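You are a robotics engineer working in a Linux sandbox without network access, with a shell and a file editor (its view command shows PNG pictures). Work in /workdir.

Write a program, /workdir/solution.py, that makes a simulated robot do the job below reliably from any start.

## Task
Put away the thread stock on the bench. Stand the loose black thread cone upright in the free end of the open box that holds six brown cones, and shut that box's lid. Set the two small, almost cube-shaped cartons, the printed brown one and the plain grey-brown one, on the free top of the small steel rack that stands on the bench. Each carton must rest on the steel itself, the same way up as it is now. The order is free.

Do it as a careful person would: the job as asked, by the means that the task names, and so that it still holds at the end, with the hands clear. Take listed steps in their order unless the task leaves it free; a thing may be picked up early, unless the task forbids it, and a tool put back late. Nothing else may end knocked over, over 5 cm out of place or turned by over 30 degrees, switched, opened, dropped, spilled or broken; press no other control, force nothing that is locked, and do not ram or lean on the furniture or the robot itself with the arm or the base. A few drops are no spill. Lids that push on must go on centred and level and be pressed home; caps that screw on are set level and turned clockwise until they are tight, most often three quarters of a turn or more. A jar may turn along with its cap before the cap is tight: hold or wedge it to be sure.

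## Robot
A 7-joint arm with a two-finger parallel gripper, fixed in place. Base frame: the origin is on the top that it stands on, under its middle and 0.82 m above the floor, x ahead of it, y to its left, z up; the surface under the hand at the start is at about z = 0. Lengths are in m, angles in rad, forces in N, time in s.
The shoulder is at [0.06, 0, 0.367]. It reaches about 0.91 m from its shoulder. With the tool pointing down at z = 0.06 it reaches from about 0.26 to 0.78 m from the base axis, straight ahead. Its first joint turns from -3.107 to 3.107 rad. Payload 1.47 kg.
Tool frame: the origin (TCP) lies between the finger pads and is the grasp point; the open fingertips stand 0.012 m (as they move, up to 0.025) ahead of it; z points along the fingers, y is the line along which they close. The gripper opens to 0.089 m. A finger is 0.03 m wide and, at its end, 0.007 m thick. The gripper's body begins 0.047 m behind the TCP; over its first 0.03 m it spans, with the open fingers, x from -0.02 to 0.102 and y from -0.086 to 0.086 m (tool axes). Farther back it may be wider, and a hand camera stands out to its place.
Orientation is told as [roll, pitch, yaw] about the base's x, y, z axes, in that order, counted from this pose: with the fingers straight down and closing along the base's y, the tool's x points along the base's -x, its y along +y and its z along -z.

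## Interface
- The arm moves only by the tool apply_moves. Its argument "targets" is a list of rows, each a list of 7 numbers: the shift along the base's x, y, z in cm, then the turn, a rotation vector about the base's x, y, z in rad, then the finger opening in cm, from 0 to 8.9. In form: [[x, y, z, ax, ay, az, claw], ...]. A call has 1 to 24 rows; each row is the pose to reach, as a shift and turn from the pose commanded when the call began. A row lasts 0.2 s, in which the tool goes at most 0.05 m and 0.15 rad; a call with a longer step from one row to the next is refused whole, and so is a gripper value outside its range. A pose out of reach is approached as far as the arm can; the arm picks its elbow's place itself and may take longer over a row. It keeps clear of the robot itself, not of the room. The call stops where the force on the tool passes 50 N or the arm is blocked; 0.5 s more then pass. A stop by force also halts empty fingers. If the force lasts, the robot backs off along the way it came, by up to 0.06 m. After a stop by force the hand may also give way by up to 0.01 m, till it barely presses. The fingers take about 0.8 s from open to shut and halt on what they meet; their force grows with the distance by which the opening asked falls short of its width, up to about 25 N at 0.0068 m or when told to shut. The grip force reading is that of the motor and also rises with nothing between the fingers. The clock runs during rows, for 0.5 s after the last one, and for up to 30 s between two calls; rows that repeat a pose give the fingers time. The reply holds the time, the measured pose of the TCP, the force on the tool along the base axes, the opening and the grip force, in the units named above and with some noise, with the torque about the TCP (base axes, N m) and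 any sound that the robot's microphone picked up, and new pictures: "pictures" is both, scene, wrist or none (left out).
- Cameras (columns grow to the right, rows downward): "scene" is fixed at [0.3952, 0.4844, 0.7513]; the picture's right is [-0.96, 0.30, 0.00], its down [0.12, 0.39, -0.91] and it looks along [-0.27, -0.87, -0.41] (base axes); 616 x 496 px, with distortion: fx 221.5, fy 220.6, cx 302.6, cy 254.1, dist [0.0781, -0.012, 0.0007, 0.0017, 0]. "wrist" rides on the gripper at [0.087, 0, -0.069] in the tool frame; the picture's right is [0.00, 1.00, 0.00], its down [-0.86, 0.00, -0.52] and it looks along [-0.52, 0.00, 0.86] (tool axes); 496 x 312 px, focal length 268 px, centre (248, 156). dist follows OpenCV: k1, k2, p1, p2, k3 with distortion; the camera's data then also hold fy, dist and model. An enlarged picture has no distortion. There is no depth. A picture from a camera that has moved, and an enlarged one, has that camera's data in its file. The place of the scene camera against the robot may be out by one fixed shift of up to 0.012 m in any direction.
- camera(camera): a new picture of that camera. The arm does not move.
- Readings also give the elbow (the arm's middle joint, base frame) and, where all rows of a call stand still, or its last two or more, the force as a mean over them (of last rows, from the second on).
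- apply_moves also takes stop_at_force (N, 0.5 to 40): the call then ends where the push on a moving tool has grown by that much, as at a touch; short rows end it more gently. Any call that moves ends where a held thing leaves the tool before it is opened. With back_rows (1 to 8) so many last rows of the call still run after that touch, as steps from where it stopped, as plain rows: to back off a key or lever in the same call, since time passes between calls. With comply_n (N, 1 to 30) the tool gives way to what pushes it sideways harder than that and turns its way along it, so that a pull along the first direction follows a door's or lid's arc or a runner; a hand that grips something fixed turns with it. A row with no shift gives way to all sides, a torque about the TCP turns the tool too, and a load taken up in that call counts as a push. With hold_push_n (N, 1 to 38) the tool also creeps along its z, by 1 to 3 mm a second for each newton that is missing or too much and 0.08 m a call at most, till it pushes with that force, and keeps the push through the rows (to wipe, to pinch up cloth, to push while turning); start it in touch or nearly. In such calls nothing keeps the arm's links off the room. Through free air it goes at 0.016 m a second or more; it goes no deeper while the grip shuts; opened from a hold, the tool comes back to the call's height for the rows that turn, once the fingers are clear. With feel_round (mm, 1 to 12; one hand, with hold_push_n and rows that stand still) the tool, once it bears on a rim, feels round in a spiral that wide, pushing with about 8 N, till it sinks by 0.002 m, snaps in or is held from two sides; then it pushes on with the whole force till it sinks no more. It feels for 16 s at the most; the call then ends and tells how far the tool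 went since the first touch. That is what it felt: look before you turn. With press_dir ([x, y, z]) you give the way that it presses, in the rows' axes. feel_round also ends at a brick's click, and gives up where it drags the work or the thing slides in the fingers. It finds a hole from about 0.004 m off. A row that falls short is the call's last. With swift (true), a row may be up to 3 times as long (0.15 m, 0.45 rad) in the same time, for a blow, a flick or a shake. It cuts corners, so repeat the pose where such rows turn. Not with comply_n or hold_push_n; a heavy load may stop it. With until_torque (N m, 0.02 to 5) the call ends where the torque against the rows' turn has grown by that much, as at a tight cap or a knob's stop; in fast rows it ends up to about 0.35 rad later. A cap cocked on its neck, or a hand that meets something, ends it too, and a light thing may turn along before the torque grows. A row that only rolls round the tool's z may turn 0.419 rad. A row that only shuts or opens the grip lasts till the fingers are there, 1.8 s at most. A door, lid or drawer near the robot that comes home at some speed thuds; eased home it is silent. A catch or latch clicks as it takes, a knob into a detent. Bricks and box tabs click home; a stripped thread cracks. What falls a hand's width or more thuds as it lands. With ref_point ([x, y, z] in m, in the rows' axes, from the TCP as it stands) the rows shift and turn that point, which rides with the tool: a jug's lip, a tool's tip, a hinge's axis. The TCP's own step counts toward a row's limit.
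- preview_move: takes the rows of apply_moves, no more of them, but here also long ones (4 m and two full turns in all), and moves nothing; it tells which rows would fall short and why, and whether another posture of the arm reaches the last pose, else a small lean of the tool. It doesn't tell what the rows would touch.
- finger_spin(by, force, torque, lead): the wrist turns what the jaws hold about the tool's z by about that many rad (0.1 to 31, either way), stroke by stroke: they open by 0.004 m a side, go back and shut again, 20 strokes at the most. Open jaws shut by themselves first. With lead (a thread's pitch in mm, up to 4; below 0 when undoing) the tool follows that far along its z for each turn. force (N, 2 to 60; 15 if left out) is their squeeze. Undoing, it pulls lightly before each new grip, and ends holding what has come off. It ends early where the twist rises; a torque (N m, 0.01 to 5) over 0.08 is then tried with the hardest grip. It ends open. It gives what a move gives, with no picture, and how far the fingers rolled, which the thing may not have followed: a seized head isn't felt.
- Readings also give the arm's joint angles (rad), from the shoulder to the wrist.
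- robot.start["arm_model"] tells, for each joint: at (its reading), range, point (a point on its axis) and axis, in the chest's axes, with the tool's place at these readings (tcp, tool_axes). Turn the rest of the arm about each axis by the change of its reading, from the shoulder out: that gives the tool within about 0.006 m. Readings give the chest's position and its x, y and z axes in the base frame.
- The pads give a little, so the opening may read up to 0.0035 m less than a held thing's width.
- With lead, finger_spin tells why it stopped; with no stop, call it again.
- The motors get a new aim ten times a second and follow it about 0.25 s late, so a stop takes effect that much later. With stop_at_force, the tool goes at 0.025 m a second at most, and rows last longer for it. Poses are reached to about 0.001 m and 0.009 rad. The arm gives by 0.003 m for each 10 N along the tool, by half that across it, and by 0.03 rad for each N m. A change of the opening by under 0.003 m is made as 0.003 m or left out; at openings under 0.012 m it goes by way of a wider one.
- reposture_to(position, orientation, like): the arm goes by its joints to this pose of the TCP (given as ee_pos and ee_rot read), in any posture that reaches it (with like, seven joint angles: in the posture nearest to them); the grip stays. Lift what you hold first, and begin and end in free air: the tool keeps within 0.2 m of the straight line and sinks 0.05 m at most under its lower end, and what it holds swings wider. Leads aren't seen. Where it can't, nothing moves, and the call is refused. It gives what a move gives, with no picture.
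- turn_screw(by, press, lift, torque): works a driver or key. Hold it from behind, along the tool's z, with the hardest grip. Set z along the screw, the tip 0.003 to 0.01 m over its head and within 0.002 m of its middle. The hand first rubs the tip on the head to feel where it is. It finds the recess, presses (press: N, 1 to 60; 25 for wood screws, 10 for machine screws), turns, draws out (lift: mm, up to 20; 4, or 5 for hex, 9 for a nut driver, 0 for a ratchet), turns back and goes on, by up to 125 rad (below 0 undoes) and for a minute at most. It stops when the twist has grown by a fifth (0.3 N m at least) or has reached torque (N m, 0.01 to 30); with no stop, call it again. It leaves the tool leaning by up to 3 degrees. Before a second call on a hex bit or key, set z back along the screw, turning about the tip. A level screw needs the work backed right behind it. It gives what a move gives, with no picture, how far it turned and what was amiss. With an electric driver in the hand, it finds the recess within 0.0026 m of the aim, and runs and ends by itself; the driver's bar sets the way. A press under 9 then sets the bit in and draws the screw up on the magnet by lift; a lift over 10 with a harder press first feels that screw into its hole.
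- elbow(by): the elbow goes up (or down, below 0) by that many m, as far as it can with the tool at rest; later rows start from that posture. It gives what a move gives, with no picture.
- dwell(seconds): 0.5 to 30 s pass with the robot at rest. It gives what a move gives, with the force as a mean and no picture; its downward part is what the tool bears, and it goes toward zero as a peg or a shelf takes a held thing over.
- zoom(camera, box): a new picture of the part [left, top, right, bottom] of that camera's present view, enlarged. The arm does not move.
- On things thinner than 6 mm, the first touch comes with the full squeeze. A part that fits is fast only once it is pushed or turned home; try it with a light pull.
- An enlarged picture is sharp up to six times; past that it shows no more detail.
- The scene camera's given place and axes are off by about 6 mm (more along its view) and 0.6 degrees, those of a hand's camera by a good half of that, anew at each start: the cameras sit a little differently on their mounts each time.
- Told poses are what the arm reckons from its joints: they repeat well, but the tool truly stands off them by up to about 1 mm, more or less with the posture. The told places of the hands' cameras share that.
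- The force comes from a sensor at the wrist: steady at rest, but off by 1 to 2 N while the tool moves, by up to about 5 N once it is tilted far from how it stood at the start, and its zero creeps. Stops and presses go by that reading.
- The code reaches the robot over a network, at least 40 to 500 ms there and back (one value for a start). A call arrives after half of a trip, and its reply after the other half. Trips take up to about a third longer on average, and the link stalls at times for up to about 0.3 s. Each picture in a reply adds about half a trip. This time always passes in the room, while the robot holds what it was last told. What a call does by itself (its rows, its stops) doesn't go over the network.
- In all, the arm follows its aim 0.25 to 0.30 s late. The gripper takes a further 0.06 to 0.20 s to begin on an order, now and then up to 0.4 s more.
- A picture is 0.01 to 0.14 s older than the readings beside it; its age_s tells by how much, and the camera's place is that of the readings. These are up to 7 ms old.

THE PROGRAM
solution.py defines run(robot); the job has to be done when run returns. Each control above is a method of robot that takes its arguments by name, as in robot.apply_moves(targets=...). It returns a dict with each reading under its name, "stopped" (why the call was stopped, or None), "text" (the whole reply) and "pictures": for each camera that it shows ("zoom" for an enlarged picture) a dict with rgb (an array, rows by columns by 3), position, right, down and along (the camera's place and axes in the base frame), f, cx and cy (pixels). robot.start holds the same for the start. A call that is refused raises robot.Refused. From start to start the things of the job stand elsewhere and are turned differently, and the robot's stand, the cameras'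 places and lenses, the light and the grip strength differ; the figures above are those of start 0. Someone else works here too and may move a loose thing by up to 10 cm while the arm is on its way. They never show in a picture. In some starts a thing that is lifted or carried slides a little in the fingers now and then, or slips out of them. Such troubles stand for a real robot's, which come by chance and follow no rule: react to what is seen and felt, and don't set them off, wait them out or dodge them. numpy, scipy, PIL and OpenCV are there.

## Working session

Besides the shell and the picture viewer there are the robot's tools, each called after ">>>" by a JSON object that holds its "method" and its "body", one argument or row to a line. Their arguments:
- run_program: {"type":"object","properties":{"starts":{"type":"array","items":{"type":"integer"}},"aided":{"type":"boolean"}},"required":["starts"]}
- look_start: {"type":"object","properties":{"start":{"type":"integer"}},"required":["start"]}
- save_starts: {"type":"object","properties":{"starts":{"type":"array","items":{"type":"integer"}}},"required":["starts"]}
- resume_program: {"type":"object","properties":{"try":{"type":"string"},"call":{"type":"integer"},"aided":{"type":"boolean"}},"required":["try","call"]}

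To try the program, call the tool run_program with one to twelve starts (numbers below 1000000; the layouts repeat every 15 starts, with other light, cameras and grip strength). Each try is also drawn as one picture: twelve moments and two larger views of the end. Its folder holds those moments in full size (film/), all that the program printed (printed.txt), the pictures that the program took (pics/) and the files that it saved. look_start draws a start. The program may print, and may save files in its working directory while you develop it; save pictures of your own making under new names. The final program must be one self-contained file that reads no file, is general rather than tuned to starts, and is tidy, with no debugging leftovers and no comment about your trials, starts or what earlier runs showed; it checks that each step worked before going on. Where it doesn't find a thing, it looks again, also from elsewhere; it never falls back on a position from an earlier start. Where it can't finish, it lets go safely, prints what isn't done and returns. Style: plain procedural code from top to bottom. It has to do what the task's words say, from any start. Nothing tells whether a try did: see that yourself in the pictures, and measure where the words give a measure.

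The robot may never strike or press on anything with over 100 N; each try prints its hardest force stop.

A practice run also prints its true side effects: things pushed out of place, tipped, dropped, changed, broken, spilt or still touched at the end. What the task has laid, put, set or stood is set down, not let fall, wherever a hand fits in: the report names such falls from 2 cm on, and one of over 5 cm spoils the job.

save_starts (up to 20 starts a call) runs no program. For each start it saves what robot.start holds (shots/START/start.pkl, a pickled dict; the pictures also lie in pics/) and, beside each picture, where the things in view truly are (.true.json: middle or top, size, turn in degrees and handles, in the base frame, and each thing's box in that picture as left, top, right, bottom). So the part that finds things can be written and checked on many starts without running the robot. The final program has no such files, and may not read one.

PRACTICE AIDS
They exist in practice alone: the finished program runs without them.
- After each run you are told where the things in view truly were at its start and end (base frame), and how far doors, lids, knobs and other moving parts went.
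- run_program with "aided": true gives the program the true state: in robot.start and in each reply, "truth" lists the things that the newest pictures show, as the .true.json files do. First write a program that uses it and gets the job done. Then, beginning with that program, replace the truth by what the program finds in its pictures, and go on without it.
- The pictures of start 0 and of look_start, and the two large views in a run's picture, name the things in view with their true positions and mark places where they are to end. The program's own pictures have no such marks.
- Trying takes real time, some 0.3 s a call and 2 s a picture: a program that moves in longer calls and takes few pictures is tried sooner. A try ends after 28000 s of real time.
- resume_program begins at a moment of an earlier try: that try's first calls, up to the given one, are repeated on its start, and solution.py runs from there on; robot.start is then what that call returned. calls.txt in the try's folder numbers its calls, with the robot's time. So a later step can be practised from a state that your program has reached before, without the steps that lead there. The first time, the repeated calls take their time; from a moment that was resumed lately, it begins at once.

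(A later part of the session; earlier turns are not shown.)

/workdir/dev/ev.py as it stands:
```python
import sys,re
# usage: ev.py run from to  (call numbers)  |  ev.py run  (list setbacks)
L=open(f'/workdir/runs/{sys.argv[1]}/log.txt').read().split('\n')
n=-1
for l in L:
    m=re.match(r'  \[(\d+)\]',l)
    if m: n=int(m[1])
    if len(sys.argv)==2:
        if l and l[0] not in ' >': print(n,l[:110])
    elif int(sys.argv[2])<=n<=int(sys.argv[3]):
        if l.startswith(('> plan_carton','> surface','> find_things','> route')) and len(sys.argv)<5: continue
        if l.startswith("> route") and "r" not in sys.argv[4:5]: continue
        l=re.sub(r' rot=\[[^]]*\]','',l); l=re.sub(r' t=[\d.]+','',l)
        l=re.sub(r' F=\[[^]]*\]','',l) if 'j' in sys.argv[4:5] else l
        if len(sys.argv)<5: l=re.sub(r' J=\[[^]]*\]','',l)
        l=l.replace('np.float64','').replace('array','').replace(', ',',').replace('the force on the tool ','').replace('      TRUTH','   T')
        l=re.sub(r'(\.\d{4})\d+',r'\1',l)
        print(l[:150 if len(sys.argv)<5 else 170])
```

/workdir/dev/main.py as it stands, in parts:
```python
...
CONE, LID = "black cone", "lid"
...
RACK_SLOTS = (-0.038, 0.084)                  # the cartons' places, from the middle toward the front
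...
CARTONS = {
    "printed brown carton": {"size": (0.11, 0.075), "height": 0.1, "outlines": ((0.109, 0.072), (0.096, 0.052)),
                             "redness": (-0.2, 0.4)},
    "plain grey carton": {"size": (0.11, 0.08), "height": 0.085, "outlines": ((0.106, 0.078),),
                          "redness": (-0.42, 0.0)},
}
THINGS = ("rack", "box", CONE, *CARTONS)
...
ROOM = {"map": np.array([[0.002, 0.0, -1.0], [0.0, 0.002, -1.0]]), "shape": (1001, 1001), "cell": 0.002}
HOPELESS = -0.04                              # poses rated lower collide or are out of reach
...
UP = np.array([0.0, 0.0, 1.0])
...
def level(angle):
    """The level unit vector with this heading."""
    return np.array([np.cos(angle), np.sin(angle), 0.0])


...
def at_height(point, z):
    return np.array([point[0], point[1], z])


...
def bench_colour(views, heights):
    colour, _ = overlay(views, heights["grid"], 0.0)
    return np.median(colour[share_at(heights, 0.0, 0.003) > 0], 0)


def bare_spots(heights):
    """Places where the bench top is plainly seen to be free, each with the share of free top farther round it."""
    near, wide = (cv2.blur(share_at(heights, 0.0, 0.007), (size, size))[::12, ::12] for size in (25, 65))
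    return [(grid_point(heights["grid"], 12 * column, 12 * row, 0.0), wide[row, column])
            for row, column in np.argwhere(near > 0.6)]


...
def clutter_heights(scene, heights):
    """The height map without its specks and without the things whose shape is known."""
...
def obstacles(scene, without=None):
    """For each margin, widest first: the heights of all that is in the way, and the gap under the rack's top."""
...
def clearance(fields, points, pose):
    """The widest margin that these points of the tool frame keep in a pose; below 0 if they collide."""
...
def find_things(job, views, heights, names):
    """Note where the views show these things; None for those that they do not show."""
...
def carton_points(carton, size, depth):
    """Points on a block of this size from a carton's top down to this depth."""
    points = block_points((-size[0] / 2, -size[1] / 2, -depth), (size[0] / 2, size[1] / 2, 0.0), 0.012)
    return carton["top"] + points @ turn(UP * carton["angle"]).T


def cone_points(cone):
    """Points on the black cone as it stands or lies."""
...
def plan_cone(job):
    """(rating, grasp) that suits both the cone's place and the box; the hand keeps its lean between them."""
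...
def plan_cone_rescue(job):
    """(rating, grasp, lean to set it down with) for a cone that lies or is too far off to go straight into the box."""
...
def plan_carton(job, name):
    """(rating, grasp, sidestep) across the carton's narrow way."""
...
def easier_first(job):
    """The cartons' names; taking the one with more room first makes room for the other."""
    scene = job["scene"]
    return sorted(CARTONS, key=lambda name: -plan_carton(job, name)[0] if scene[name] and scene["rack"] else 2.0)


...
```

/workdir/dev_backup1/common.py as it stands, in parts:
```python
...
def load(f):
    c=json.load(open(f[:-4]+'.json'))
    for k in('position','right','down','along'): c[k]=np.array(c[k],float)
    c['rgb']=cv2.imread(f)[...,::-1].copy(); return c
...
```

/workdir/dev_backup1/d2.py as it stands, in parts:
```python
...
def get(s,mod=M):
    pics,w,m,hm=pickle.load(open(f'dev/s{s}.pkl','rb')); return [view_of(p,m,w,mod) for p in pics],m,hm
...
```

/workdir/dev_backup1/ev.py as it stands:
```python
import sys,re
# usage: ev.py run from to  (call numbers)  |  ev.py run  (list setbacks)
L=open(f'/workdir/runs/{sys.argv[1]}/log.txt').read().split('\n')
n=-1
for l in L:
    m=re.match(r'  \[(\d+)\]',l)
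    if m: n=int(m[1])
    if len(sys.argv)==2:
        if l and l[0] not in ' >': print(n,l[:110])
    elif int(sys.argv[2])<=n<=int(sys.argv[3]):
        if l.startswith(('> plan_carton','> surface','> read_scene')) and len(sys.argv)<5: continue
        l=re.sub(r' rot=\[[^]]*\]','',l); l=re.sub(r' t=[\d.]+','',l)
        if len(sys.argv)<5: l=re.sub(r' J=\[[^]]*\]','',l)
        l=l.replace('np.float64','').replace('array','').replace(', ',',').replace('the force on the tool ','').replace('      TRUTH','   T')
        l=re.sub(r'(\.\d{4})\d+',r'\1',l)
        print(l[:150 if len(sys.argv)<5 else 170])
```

```bash
cd /workdir; python3 dev/ev.py 017_start34 98 105 | cut -c1-170;  python3 dev/ev.py 017_start34 138 147 | cut -c1-170
```

```text
  [98] pos=[0.0956,0.6141,0.1622] F=[0.0,-0.5,0.5] w=0.0572 g=0.0  
  [99] pos=[0.0956,0.6143,0.1625] F=[0.1,-0.4,0.5] w=0.0572 g=0.0  
> find_lying_cone (0.5s) {'score': 0.7984,'top': ([0.1103,0.6917,0.038 ]),'angle': (4.5378)}
  [100] pos=[0.104,0.6563,0.0924] F=[-0.4,-0.2,0.3] w=0.0572 g=0.1  
  [101] pos=[0.104,0.6562,0.0926] F=[-0.4,-0.1,0.4] w=0.0572 g=0.1  
> find_lying_cone (0.5s) {'score': 0.7951,'top': ([0.1113,0.6935,0.038 ]),'angle': (4.5378)}
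  [102] pos=[0.1112,0.6914,0.0334] F=[0.0,-0.5,0.9] w=0.0572 g=0.0  
  [103] pos=[0.111,0.6914,0.0332] F=[-0.4,-0.7,0.9] w=0.0429 g=28.2  
  [104] pos=[0.1115,0.6915,0.0884] F=[-0.1,-0.1,0.3] w=0.0205 g=0.0  stopped in row 5: the held thing left the tool; the commanded pose is now the mea
   T thread cone ([0.112,0.695,0.019],169.0,96,None)
black cone: the black cone is not between the fingers
  [105] pos=[0.0974,0.6223,0.1485] F=[0.1,-0.3,0.4] w=0.0205 g=0.1  
  [138] pos=[0.1051,0.6619,0.0928] F=[-0.6,-0.1,0.9] w=0.0583 g=0.0  
  [139] pos=[0.105,0.6618,0.0927] F=[-0.4,-0.2,0.8] w=0.0583 g=0.0  
> find_lying_cone (0.5s) {'score': 0.7946,'top': ([0.1123,0.6995,0.038 ]),'angle': (4.5378)}
  [140] pos=[0.1126,0.6977,0.0338] F=[-0.6,-0.2,0.7] w=0.0583 g=0.1  
  [141] pos=[0.1125,0.6977,0.0339] F=[-0.8,-0.3,0.9] w=0.0431 g=27.6  
  [142] pos=[0.1122,0.697,0.1535] F=[-0.3,-0.4,0.0] w=0.0431 g=27.9  
   T thread cone ([0.112,0.695,0.139],169.0,96,None)
> plan_cone_parking (1.0s) [0.1058 0.5722 0.0438] head=0 lean=-1.00
  [143] pos=[0.1113,0.6726,0.1481] F=[-0.6,-0.7,0.3] w=0.0431 g=28.4  
   T thread cone ([0.106,0.674,0.134],121.0,90,None)
  [144] pos=[0.1103,0.6729,0.148] F=[-0.4,-0.7,0.0] w=0.0431 g=28.1  
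  [145] pos=[0.1107,0.6382,0.1397] F=[0.0,0.0,0.0] w=0.0429 g=28.2  
   T thread cone ([0.111,0.648,0.127],55.0,81,None)
  [146] pos=[0.1103,0.6378,0.1395] F=[-0.7,0.0,0.1] w=0.0429 g=27.8  
  [147] pos=[0.1083,0.6062,0.132] F=[-0.9,0.0,0.1] w=0.0429 g=28.2  
   T thread cone ([0.119,0.616,0.126],-22.0,52,None)
```

```bash
cd /workdir; cat > dev/mc.py <<'E'
import sys,copy; sys.path.insert(0,'dev')
from d9 import *
from main import *
cv2.setNumThreads(1)
def scene_of(s):
    f=f'dev/scene{s}.pkl'
    if not os.path.exists(f):
        views,m,hm=get(s)
        scene = dict.fromkeys(THINGS) | {"other cones": [], "bare spots": [], "clutter": np.zeros(ROOM["shape"], np.float32)}
        job={'scene':scene,'last seen':{}}
        scene["bench"], scene["bare spots"] = bench_colour(views, hm), bare_spots(hm)
        find_things(job,views,hm,list(THINGS)); scene['clutter']=clutter_heights(scene,hm)
        pickle.dump(scene,open(f,'wb'))
    return pickle.load(open(f,'rb'))
I=(np.zeros(3),np.eye(3))
def free(sc,name,pts):
    pts=pts[pts[:,2]>0.012]
    return clearance(obstacles(sc,name),pts,I)>=0.004
def samples(s,kind,n,seed=0):
    rng=np.random.default_rng(seed+s); base=scene_of(s); k=0
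    while k<n:
        sc=copy.deepcopy(base); a=rng.uniform(0,2*np.pi); d=rng.uniform(0.05,0.1)
        if kind in('stand','lie'):
            sc[CONE]['top']=sc[CONE]['top']+level(a)*d
            if not free(sc,CONE,np.vstack([cone_points(sc[CONE]),cone_points(sc[CONE])+UP*0.013])): continue
            if kind=='lie': sc[CONE]={'top':at_height(sc[CONE]['top']-level(a)*0.04,0.038),'angle':a+np.pi+rng.normal()*0.15}
            name=CONE
        else:
            sc['box']['lid']=0.0; sc[CONE]=None
            job={'scene':sc,'failed poses':[]}
            if 'order' not in base: base['order']=easier_first(job)
            name=base['order'][k%2]
            if k%2: sc[base['order'][0]]={'top':sc['rack']['top']+sc['rack']['front']*RACK_SLOTS[0]+UP*0.095,'angle':sc['rack']['angle']+np.pi/2}
            sc[name]['top']=sc[name]['top']+level(a)*d; sc[name]['angle']+=rng.normal()*0.15
            if not free(sc,name,carton_points(sc[name],CARTONS[name]['size'],0.07)): continue
        k+=1
        yield name,{'scene':sc,'failed poses':[]}
if __name__=='__main__':
  kind,n=sys.argv[1],int(sys.argv[2])
  for s in map(int,sys.argv[3:]):
    R=[]; t=time.time()
    for name,job in samples(s,kind,n):
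        if name==CONE:
            r=-1 if kind=='lie' else plan_cone(job)[0]
            if r<HOPELESS/2: r=plan_cone_rescue(job)[0]
        else:
            r=plan_carton(job,name)[0]
        R.append(r)
        if r<-0.03: print('   ',name[:5],job['scene'][name]['top'][:2],round(np.degrees(job['scene'][name].get('angle',0))),round(r,3))
    R=np.array(R); print(kind,s,'bad',(R<HOPELESS).sum(),'poor',(R<-0.02).sum(),'of',n,'%.1fs each'%((time.time()-t)/n),flush=True)
E
(python3 dev/mc.py stand 30 0 3 7; python3 dev/mc.py lie 30 0 3 7) > v/mc1.txt 2>&1 & python3 dev/mc.py carton 24 11 12 2 > v/mc2.txt 2>&1;  python3 dev/mc.py carton 24 3 7 >> v/mc2.txt 2>&1; wait; cat v/mc1.txt v/mc2.txt
```

```text
Still running in the background as job /tmp/bash_jobs.1000/91259b54ec3b (pid 4461).
```

```bash
cd /workdir; ls /tmp/bash_jobs.1000/91259b54ec3b; cat /tmp/bash_jobs.1000/91259b54ec3b/rc; echo; cat v/mc1.txt | tail -60; echo; cat v/mc2.txt | tail -60
```

```text
pid
stderr
stdout
waiter

stand 0 bad 0 poor 0 of 30 5.8s each
stand 3 bad 0 poor 0 of 30 4.9s each
stand 7 bad 0 poor 0 of 30 5.9s each
lie 0 bad 0 poor 0 of 30 2.7s each

    plain [ 0.006 -0.273] 88 -0.061
    plain [ 0.011 -0.272] 89 -0.033
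carton 11 bad 1 poor 3 of 24 3.5s each
carton 12 bad 0 poor 0 of 24 3.9s each
    plain [-0.004 -0.283] -92 -0.061
carton 2 bad 1 poor 1 of 24 3.4s each
    print [0.284 0.392] -92 -0.061
    print [0.284 0.359] -73 -0.062
carton 3 bad 2 poor 2 of 24 2.3s each
    plain [ 0.269 -0.297] -10 -0.062
carton 7 bad 1 poor 1 of 24 3.8s eachcat: /tmp/bash_jobs.1000/91259b54ec3b/rc: No such file or directory
```

```bash
cd /workdir; cat dev/p1.py dev/p4.py
```

```text
"""Put away the thread stock: the black cone into its box, the lid shut, two cartons onto the rack.

The hand camera surveys the bench from many places.  Its pictures are laid over one another on
level planes, where only what truly lies at that height comes out sharp.  This gives a height map
and the places of the things.  Grasps and paths are chosen by their clearance in that map, and each
step is checked by touch and by a new look.
"""
from contextlib import suppress
from itertools import product

import cv2
import numpy as np
from scipy import ndimage
from scipy.optimize import least_squares
from scipy.spatial.transform import Rotation, Slerp

# The robot (m).
SHOULDER = np.array([0.06, 0.0, 0.367])
WRIST_BACK, WRIST_OFFSET = 0.247, 0.076       # from the TCP to the wrist: along the tool, across it
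UPPER_ARM, FOREARM = 0.298, 0.351             # from the shoulder to the elbow, and on to the wrist
UPPER_ARM_SKEW, FOREARM_SKEW = 0.177, 0.222   # rad, between these lines and the links' axes
WRIST_RANGE = (0.14, 0.64)                    # comfortable distances from the shoulder to the wrist
PLATE_TOP, PLATE_SIZE = np.array([0.002, 0.043, 0.1]), (0.276, 0.348)   # the plate that carries the arm
CAMERA, CAMERA_TILT = np.array([0.087, 0.0, -0.069]), 0.54              # on the hand, tool frame
OPEN = 0.089
SWING_RADII = (0.32, 0.42)                    # wide swings keep within these distances from the arm's axis
EASY_ROLL = 2.6                               # rad, of the last joint
BEARING_RANGE = (-2.1, 1.5)                   # rad, for looking; farther left the arm nears the camera's post

# The things (m).
CONE, LID = "black cone", "lid"
CONE_HEIGHT, CONE_RADIUS = 0.083, 0.0225
CONE_GRASP_HEIGHT, CONE_WIDTH = 0.068, 0.038
CONE_OPENING, LYING_OPENING = 0.053, 0.058
LYING_HEIGHT, LYING_TILT = 0.019, 1.675       # its middle and its axis (rad from upright) when it has fallen over
TUBE_RADIUS = 0.0076
BOX_SIZE, BOX_WALL, BOX_RIM, BOX_FLOOR = (0.26, 0.106), 0.004, 0.097, 0.003
BROWN_CONE_TOP, OTHER_CONE_TOP = 0.093, 0.107
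LID_LENGTH = 0.105
RACK_FREE_SIZE, RACK_SHEET, RACK_LEG = (0.285, 0.194), 0.025, 0.024
RACK_SLOTS = (-0.038, 0.084)                  # the cartons' places, from the middle toward the front
CARTON_GRASP_DEPTH = 0.025
SLIDE = 0.04                                  # a held thing may hang this much lower than it was taken
TOP_SAG = 0.004                               # a carton's top edges lie this much under its middle
CARTONS = {
    "printed brown carton": {"size": (0.11, 0.075), "height": 0.1, "outlines": ((0.109, 0.072), (0.096, 0.052)),
                             "redness": (-0.2, 0.4)},
    "plain grey carton": {"size": (0.11, 0.08), "height": 0.085, "outlines": ((0.106, 0.078),),
                          "redness": (-0.42, 0.0)},
}
THINGS = ("rack", "box", CONE, *CARTONS)

MARGINS = (0.03, 0.02, 0.014, 0.01, 0.006, 0.004, 0.002, 0.0)
ROOM = {"map": np.array([[0.002, 0.0, -1.0], [0.0, 0.002, -1.0]]), "shape": (1001, 1001), "cell": 0.002}
HOPELESS = -0.04                              # poses rated lower collide or are out of reach
TRIES, SURVEYS = 8, 4
UP = np.array([0.0, 0.0, 1.0])
FLIP = np.diag([1.0, -1.0, -1.0])
ZERO_ORIENTATION = np.diag([-1.0, 1.0, -1.0])


# ---------------------------------------------------------------- geometry

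def wrap(angle):
    return (angle + np.pi) % (2 * np.pi) - np.pi


def turn(vector):
    return Rotation.from_rotvec(vector).as_matrix()


def level(angle):
    """The level unit vector with this heading."""
    return np.array([np.cos(angle), np.sin(angle), 0.0])


def heading_of(vector):
    return np.arctan2(vector[1], vector[0])


def at_height(point, z):
    return np.array([point[0], point[1], z])


def apart(a, b):
    """The distance between two points, seen from above."""
    return np.hypot(a[0] - b[0], a[1] - b[1])


def corners(middle, angle, size):
    along, across = level(angle) * size[0] / 2, level(angle + np.pi / 2) * size[1] / 2
    return np.array([middle + i * along + j * across for i, j in ((-1, -1), (1, -1), (1, 1), (-1, 1))])


def within(thing, size, point):
    """Whether a point lies over a rectangle of this size about the thing's top."""
    return bool((abs(turn(-UP * thing["angle"]) @ (point - thing["top"]))[:2] < np.array(size) / 2).all())


def hand_axes(heading, lean=0.0):
    """Tool axes with the camera toward the heading and the hand leaning that way by lean."""
    return turn(UP * heading) @ turn([0.0, lean, 0.0]) @ FLIP


def fingertip_reach(opening):
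    return 0.025 - 0.013 * (opening / OPEN) ** 3


def finger_blocks(opening):
    """The fingers and their links as blocks (low corner, high corner) in the tool frame."""
    tip, half = fingertip_reach(opening), opening / 2
    parts = ((0.016, 0.007, 0.0, 0.04), (0.012, 0.014, 0.01, 0.04), (0.016, 0.02, 0.036, 0.06),
             (0.009, 0.034, 0.053, 0.08), (0.009, 0.051 - 0.008 * (opening / OPEN) ** 3, 0.066, 0.1))
    return [((-wide, min(side * half, side * (half + thick)), tip - far),
             (wide, max(side * half, side * (half + thick)), tip - near))
            for side in (-1, 1) for wide, thick, near, far in parts]


def block_points(low, high, step):
    """Points on the faces of a block."""
    ticks = [np.linspace(a, b, int(np.ceil((b - a) / step)) + 1) for a, b in zip(low, high)]
    points = np.stack(np.meshgrid(*ticks), -1).reshape(-1, 3)
    return points[(np.isclose(points, low) | np.isclose(points, high)).any(1)]


def hand_points(opening):
    """Points on the outside of the hand, its camera and the wrist, in the tool frame."""
    body = (((-0.024, -0.05, -0.09), (0.024, 0.05, -0.053)), ((-0.038, -0.048, -0.16), (0.038, 0.048, -0.085)),
            ((-0.057, -0.018, -0.127), (-0.03, 0.018, -0.085)), ((0.03, -0.005, -0.13), (0.075, 0.005, -0.085)),
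            ((0.07, -0.018, -0.11), (0.11, 0.018, -0.06)), ((-0.05, -0.055, -0.3), (0.05, 0.055, -0.15)))
    return np.vstack([block_points(*block, 0.008) for block in finger_blocks(opening)]
                     + [block_points(*block, 0.014) for block in body])


# ---------------------------------------------------------------- pictures

def set_mount(view, mount):
    """Correct a view's told camera place by the mount's error (shift, turn; camera axes)."""
    view["axes"] = turn(mount[3:]) @ view["told_axes"]
    view["place"] = view["told_place"] + view["told_axes"].T @ mount[:3]


def project(view, points):
    rays = (points - view["place"]) @ view["axes"].T @ view["lens"].T
    return rays[..., :2] / np.maximum(rays[..., 2:], 1e-3)


def make_view(picture, mount, hiding):
    """A picture as log brightness and two colour channels, with the parts hidden by the hand masked."""
    log = np.log(picture["rgb"].astype(np.float32) + 12)
    mix = np.float32([[1 / 3, 1, -1], [1 / 3, 0, 2], [1 / 3, -1, -1]])
    view = {"colour": log @ mix, "told_place": np.array(picture["position"], float),
            "told_axes": Rotation.from_matrix([picture[k] for k in ("right", "down", "along")]).as_matrix(),
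            "lens": np.array([[picture["f"], 0, picture["cx"] - 0.5], [0, picture["f"], picture["cy"] - 0.5], [0, 0, 1]])}
    set_mount(view, mount)
    free = np.ones(log.shape[:2], np.uint8)
    for points in hiding:
        cv2.fillConvexPoly(free, cv2.convexHull(project(view, points).clip(-2000, 2000).astype(np.int32)), 0)
    depth = cv2.distanceTransform(np.pad(free, 1), cv2.DIST_L2, 3)[1:-1, 1:-1]
    view["weight"] = np.clip((depth - 3) / 14, 0, 1) ** 2
    return view


def make_grid(middle, half_size, cell, angle=0.0):
    """A level raster; "map" takes (column, row, 1) to (x, y)."""
    shape = tuple(2 * int(np.ceil(half / cell)) + 1 for half in np.broadcast_to(half_size, 2))
    steps = turn(UP * angle)[:2, :2] * cell
    origin = np.asarray(middle)[:2] - steps @ (np.array(shape) - 1) / 2
    return {"map": np.column_stack([steps, origin]), "shape": shape, "cell": cell}


def grid_point(grid, column, row, z):
    return np.append(grid["map"] @ [column, row, 1], z)


def grid_cells(grid, points):
    return (np.asarray(points)[..., :2] - grid["map"][:, 2]) @ np.linalg.inv(grid["map"][:, :2]).T


def homography(view, grid, z):
    rays = np.vstack([grid["map"], [0, 0, z]]) - np.outer(view["place"], [0, 0, 1])
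    return view["lens"] @ view["axes"] @ rays


def lay_flat(view, image, grid, z):
    """The view's image as it would lie on the level plane at height z."""
    return cv2.warpPerspective(image, homography(view, grid, z), grid["shape"],
                               flags=cv2.INTER_LINEAR | cv2.WARP_INVERSE_MAP)


def overlay(views, grid, z):
    """The mean of the views on a level plane, and how many of them saw each cell."""
    total = sum(lay_flat(view, np.dstack([view["colour"] * view["weight"][..., None], view["weight"]]), grid, z)
                for view in views)
    return total[..., :3] / (total[..., 3:] + 1e-6), total[..., 3]


def blur(image, sigma):
    return cv2.GaussianBlur(image, (0, 0), sigma)


def texture(view):
    """The view's fine detail at an even contrast, and as a fourth channel where it is valid."""
    if "texture" not in view:
        valid = (view["weight"] > 0.1).astype(np.float32)[..., None]
        detail = blur(view["colour"], 1.0)
        detail = (detail - blur(detail * valid, 4) / (blur(valid, 4)[..., None] + 1e-3)) * valid
        detail /= np.sqrt(blur((detail ** 2).sum(2), 3) + 0.012 ** 2)[..., None]
        view["texture"] = np.dstack([detail, valid])
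    return view["texture"]


def agreement(views, grid, z, window):
    """How well the views agree about each cell if it lies at height z (1 is perfect)."""
    total = np.zeros(grid["shape"][::-1] + (4,), np.float32)
    squares = np.zeros_like(total)
    for view in views:
        layer = lay_flat(view, texture(view), grid, z)
        cv2.accumulate(layer, total)
        cv2.accumulateSquare(layer, squares)
    channels = np.float32([1, 1, 1, 0])
    own = squares @ channels
    shared = (total * total) @ channels - own
    return cv2.blur(shared, window) / (cv2.blur(own * np.maximum(total[..., 3] - 1, 0), window) + 0.15 * len(views))


def bench_matches(views, grid):
    """Patches of the bench top found in two views: (view, view, pixels, pixels) for each pair."""
    flats = [np.clip(lay_flat(view, texture(view)[..., 0].copy(), grid, 0) * 50 + 128, 0, 255).astype(np.uint8)
             for view in views]
    masks = [cv2.erode(np.uint8(lay_flat(view, view["weight"], grid, 0) > 0.1), np.ones((25, 25))) for view in views]
    matches = []
    for i in range(len(views)):
        for j in range(i):
            shared = masks[i] & masks[j]
            here = cv2.goodFeaturesToTrack(flats[i], 100, 0.02, 12, mask=shared, blockSize=9) if shared.sum() > 15000 else None
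            if here is None:
                continue
            there, found, _ = cv2.calcOpticalFlowPyrLK(flats[i], flats[j], here, None, winSize=(25, 25), maxLevel=1)
            good = [k for k in np.flatnonzero(found[:, 0] & (np.linalg.norm(here - there, axis=2)[:, 0] < 10))
                    if cv2.matchTemplate(cv2.getRectSubPix(flats[i], (25, 25), tuple(here[k, 0])),
                                         cv2.getRectSubPix(flats[j], (25, 25), tuple(there[k, 0])),
                                         cv2.TM_CCOEFF_NORMED)[0, 0] > 0.7]
            if good:
                matches.append((views[i], views[j],
                                cv2.perspectiveTransform(here[good].astype(float), homography(views[i], grid, 0))[:, 0],
                                cv2.perspectiveTransform(there[good].astype(float), homography(views[j], grid, 0))[:, 0]))
    return matches


def on_bench(view, pixels):
    rays = np.column_stack([pixels, np.ones(len(pixels))]) @ np.linalg.inv(view["lens"]).T @ view["axes"]
    return view["place"][:2] - rays[:, :2] * view["place"][2] / rays[:, 2:]


def covered_grid(views, cell):
    """A raster over what the views show within the arm's reach."""
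    places = np.array([view["place"][:2] for view in views])
    low = np.maximum(places.min(0) - 0.45, SHOULDER[:2] - 0.9)
    high = np.minimum(places.max(0) + 0.45, SHOULDER[:2] + 0.9)
    return make_grid((low + high) / 2, (high - low) / 2, cell)


def calibrate(views, mount):
    """The error of the camera's mount that makes the views agree about the bench top."""
    matches = bench_matches(views, covered_grid(views, 0.002))

    def misfit(guess):
        for view in views:
            set_mount(view, guess)
        gaps = [(on_bench(a, here) - on_bench(b, there)).ravel() / 0.001 for a, b, here, there in matches]
        return np.concatenate(gaps + [guess / np.repeat([0.005, 0.007], 3)])

    mount = least_squares(misfit, mount, loss="cauchy", f_scale=0.7, x_scale=0.003).x
    misfit(mount)
    return mount


def measure_heights(views):
    """A height map of the bench, with the views' agreement as its trust."""
    grid = covered_grid(views, 0.004)
    height = np.zeros(grid["shape"][::-1], np.float32)
    trust = np.zeros_like(height)
    for z in np.arange(0.0, 0.4, 0.005):
        score = agreement(views, grid, z, (5, 5))
        height[score > trust] = z
        trust = np.maximum(trust, score)
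    return {"grid": grid, "height": height, "trust": trust}


# ---------------------------------------------------------------- moving

class Setback(Exception):
    """A step did not go as expected, so the bench has to be looked at anew."""


def bearing(point):
    return heading_of(point - SHOULDER)


def shifted(pose, shift):
    return pose[0] + shift, pose[1]


def backed(pose, distance):
    """The pose drawn back along the fingers."""
    return shifted(pose, -pose[1][:, 2] * distance)


def overreach(pose, spare=0.0):
    """By how much a pose puts the wrist too near to the shoulder or too far from it."""
    wrist = backed(pose, WRIST_BACK)[0] - SHOULDER
    along = wrist @ pose[1][:, 2]
    distance = np.hypot(along, np.sqrt(max(wrist @ wrist - along ** 2, 0.0)) - WRIST_OFFSET)
    return max(0.0, WRIST_RANGE[0] + spare - distance, distance - WRIST_RANGE[1] + spare)


def posture(pose):
    """The joint angles that give a pose with the elbow straight over the line to the wrist."""
    x, y, z = pose[1].T
    rolls = np.linspace(-np.pi, np.pi, 241)
    offsets = np.outer(np.cos(rolls), x) - np.outer(np.sin(rolls), y)
    wrists = pose[0] - WRIST_BACK * z - WRIST_OFFSET * offsets - SHOULDER
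    bearings, distances = np.arctan2(wrists[:, 1], wrists[:, 0]), np.linalg.norm(wrists, axis=1)
    rise, sink = (np.arccos(np.clip((a ** 2 + distances ** 2 - b ** 2) / (2 * a * distances), -1, 1))
                  for a, b in ((UPPER_ARM, FOREARM), (FOREARM, UPPER_ARM)))
    elevations = np.arcsin(wrists[:, 2] / distances)
    shoulders, slopes = np.pi / 2 - UPPER_ARM_SKEW - elevations - rise, elevations - sink - FOREARM_SKEW
    forearms = np.column_stack([np.cos(slopes) * np.cos(bearings), np.cos(slopes) * np.sin(bearings), np.sin(slopes)])
    hinges, lefts = np.cross(offsets, z), np.column_stack([-np.sin(bearings), np.cos(bearings), 0 * bearings])
    twists = np.arctan2((np.cross(lefts, hinges) * forearms).sum(1), (lefts * hinges).sum(1))
    bends = np.arctan2((forearms * offsets).sum(1), forearms @ z)
    k = np.argmin(abs((forearms * hinges).sum(1)) + 0.03 * abs(twists) + 0.1 * np.maximum(-bends, 0))
    return np.array([bearings[k], shoulders[k], 0.0, np.pi / 2 - shoulders[k] - slopes[k], twists[k], bends[k], rolls[k]])


def into_reach(pose):
    """The pose, moved toward the arm's axis or away from it as far as needed to be reached."""
    step = level(bearing(pose[0])) * (0.004 if apart(pose[0], SHOULDER) < 0.35 else -0.004)
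    return next((moved for moved in (shifted(pose, step * k) for k in range(100)) if not overreach(moved)), pose)


def to_polar(pose, roll_near=0.0):
    """Radius, bearing, height, tilt (two parts) and roll of a pose, as seen from the arm's axis."""
    local = turn(-UP * bearing(pose[0])) @ pose[1] @ FLIP
    side = np.cross(UP, local[:, 2])
    tilt = side * np.arctan2(np.linalg.norm(side), local[2, 2]) / max(np.linalg.norm(side), 1e-9)
    roll = roll_near + wrap(heading_of(turn(-tilt) @ local[:, 0]) - roll_near)
    return np.array([apart(pose[0], SHOULDER), bearing(pose[0]), pose[0][2], tilt[0], tilt[1], roll])


def from_polar(polar):
    radius, angle, z, tilt_x, tilt_y, roll = polar
    return (at_height(SHOULDER, z) + radius * level(angle),
            turn(UP * angle) @ turn([tilt_x, tilt_y, 0.0]) @ turn(UP * roll) @ FLIP)


def record(job, reply):
    job["reading"] = reply
    job["pose"] = np.array(reply["ee_pos"]), Rotation.from_euler("xyz", reply["ee_rot"]).as_matrix() @ ZERO_ORIENTATION
    return reply


def at_pose(job, pose):
    return np.linalg.norm(pose[0] - job["pose"][0]) < 0.004 and np.linalg.norm(pose[1] - job["pose"][1]) < 0.03


def send(job, poses, **options):
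    """One call that passes through these poses."""
    position, axes = job["pose"]
    rows = [[*((point - position) * 100), *Rotation.from_matrix(turned @ axes.T).as_rotvec(), job["opening"] * 100]
            for point, turned in poses]
    return record(job, job["robot"].apply_moves(targets=np.array(rows).tolist(), **options))


def paced(path, speed):
    """The path cut into rows of 0.2 s, with a soft start and end."""
    points = np.array([point for point, _ in path])
    turns = Rotation.from_matrix([axes for _, axes in path])
    times = np.cumsum(np.append(0, 1e-6 + np.maximum(np.linalg.norm(np.diff(points, axis=0), axis=1) / speed,
                                                     (turns[1:] * turns[:-1].inv()).magnitude() / 0.6)))
    shares = np.concatenate([[0.35], np.ones(int(np.ceil(times[-1] / 0.2))), [0.35]])
    ticks = np.minimum(np.cumsum(shares) / shares.sum() * times[-1], times[-1])
    return list(zip(np.column_stack([np.interp(ticks, times, column) for column in points.T]),
                    Slerp(times, turns)(ticks).as_matrix()))


def follow(job, path, speed, **options):
    """Go along a path; returns why the arm was stopped, or None."""
    poses = paced([job["pose"]] + path, speed)
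    while poses:
        rows, poses = poses[:22], poses[22:]
        for _ in range(2):
            stopped = send(job, rows, **options)["stopped"]
            check_grip(job)
            gap = np.linalg.norm(job["pose"][0] - rows[-1][0])
            if stopped or gap > 0.03:
                return stopped or "the arm fell short"
            if gap < 0.005:
                break
            rows = paced([job["pose"], rows[-1]], max(speed, 0.02))
        else:
            return "the arm fell short"
    return None


def move(job, path, speed, **options):
    """Go along a path that should be free."""
    stopped = follow(job, path, speed, **options)
    if stopped:
        raise Setback(stopped)


def feel_down(job, z, force):
    """Go straight down to height z at most; returns whether something was met."""
    return bool(follow(job, [(at_height(job["pose"][0], z), job["pose"][1])], 0.015, stop_at_force=force))


def set_opening(job, opening):
    if abs(opening - job["opening"]) > 1e-4:
        job["opening"] = opening
        send(job, [job["pose"]] * 2)


def check_grip(job):
    """Notice when the thing in the hand is gone."""
    held, reading = job["held"], job["reading"]
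    if held and (reading["grip_force"] < 3 or reading["grip_width"] < held["least width"]):
        job["held"], job["last seen"][held["name"]] = None, job["pose"][0]
        raise Setback(f"the {held['name']} is not between the fingers")


def twisted(job):
    return abs(job["reading"]["joint angles"][2]) > 0.2


def untwist(job):
    """Bring the elbow back over the line to the hand; rows let it wander toward the joints' ends."""
    position, axes = job["pose"]
    orientation, aim = Rotation.from_matrix(axes @ ZERO_ORIENTATION).as_euler("xyz"), posture(job["pose"])
    before = np.inf
    with suppress(job["robot"].Refused):
        while twisted(job) and abs(job["reading"]["joint angles"][2]) < before - 0.05:
            joints = np.array(job["reading"]["joint angles"])
            before, like = abs(joints[2]), joints + (aim - joints) * min(1.0, 0.6 / abs(aim - joints).max())
            record(job, job["robot"].reposture_to(position=position.tolist(), orientation=orientation.tolist(),
                                                  like=like.clip(-3.0, 3.0).tolist()))
            check_grip(job)


def legs_at(start, end, z):
    """The way between two polar poses that crosses over at height z: rise, draw in, swing, reach out, sink."""
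    first, last = (np.where(np.arange(6) == 2, np.maximum(polar, z), polar) for polar in (start, end))
    swings = int(np.ceil(abs(end[1] - start[1]) / 0.6))
    stations = [first, last]
    if swings > 1:
        inner = [np.append(np.clip(polar[0], *SWING_RADII), polar[1:]) for polar in stations]
        stations = [first, *np.linspace(*inner, swings + 1), last]
    stations = [start, *stations, end]
    return [[into_reach(from_polar(polar)) for polar in np.linspace(a, b, 16)] for a, b in zip(stations, stations[1:])]


def route(job, goal):
    """The legs of the lowest way to a pose that leaves enough room, each with its clearance."""
    start, end = to_polar(job["pose"], -job["reading"]["joint angles"][6]), to_polar(goal, -posture(goal)[6])
    fields = obstacles(job["scene"], job["held"] and job["held"]["name"])
    points = np.vstack([hand_points(job["opening"])] + ([job["held"]["points"]] if job["held"] else []))
    ways = []
    for z in np.arange(min(start[2], end[2], 0.59), 0.6, 0.02):
        legs = legs_at(start, end, z)
        lack = max(min(0.014, clearance(fields, points, shifted(pose, UP * 0.6))) - clearance(fields, points, pose)
                   for leg in legs[1:-1] for pose in leg)
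        ways.append((lack, legs))
        if lack <= 0:
            break
    legs = min(ways, key=lambda way: way[0])[1]
    legs[-1].append(goal)
    return [(leg, min(clearance(fields, points, pose) for pose in leg)) for leg in legs]


def travel(job, goal):
    """Go to a pose round the arm's axis, by touch where room is short, in small steps while the arm twists or the hand tilts."""
    legs = route(job, goal)
    if any(room < 0 for _, room in legs[1:-1]):
        raise Setback("there is no clear way")
    for number, (leg, room) in enumerate(legs):
        crossing = 0 < number < len(legs) - 1
        while leg and not at_pose(job, leg[-1]):
            if crossing:
                untwist(job)
            tilts = np.linalg.norm(leg[-1][1][:, 2] - job["pose"][1][:, 2]) > 0.5
            count = 4 if crossing and (tilts or twisted(job)) else len(leg)
            if room < 0.01:
                move(job, leg[:count], 0.025, stop_at_force=8)
            else:
                move(job, leg[:count], 0.13 if job["held"] else 0.2)
            leg = leg[count:]
        if number == len(legs) - 2:
            untwist(job)


def look(job):
    """A view from the hand camera, once the arm stands still."""
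    picture = send(job, [job["pose"]], pictures="wrist")["pictures"]["wrist"]
    position, axes = job["pose"]
    hiding = [block_points(*block, 1.0) for block in finger_blocks(job["reading"]["grip_width"])]
    hiding += [job["held"]["points"]] if job["held"] else []
    return make_view(picture, job["mount"], [position + points @ axes.T for points in hiding])
```

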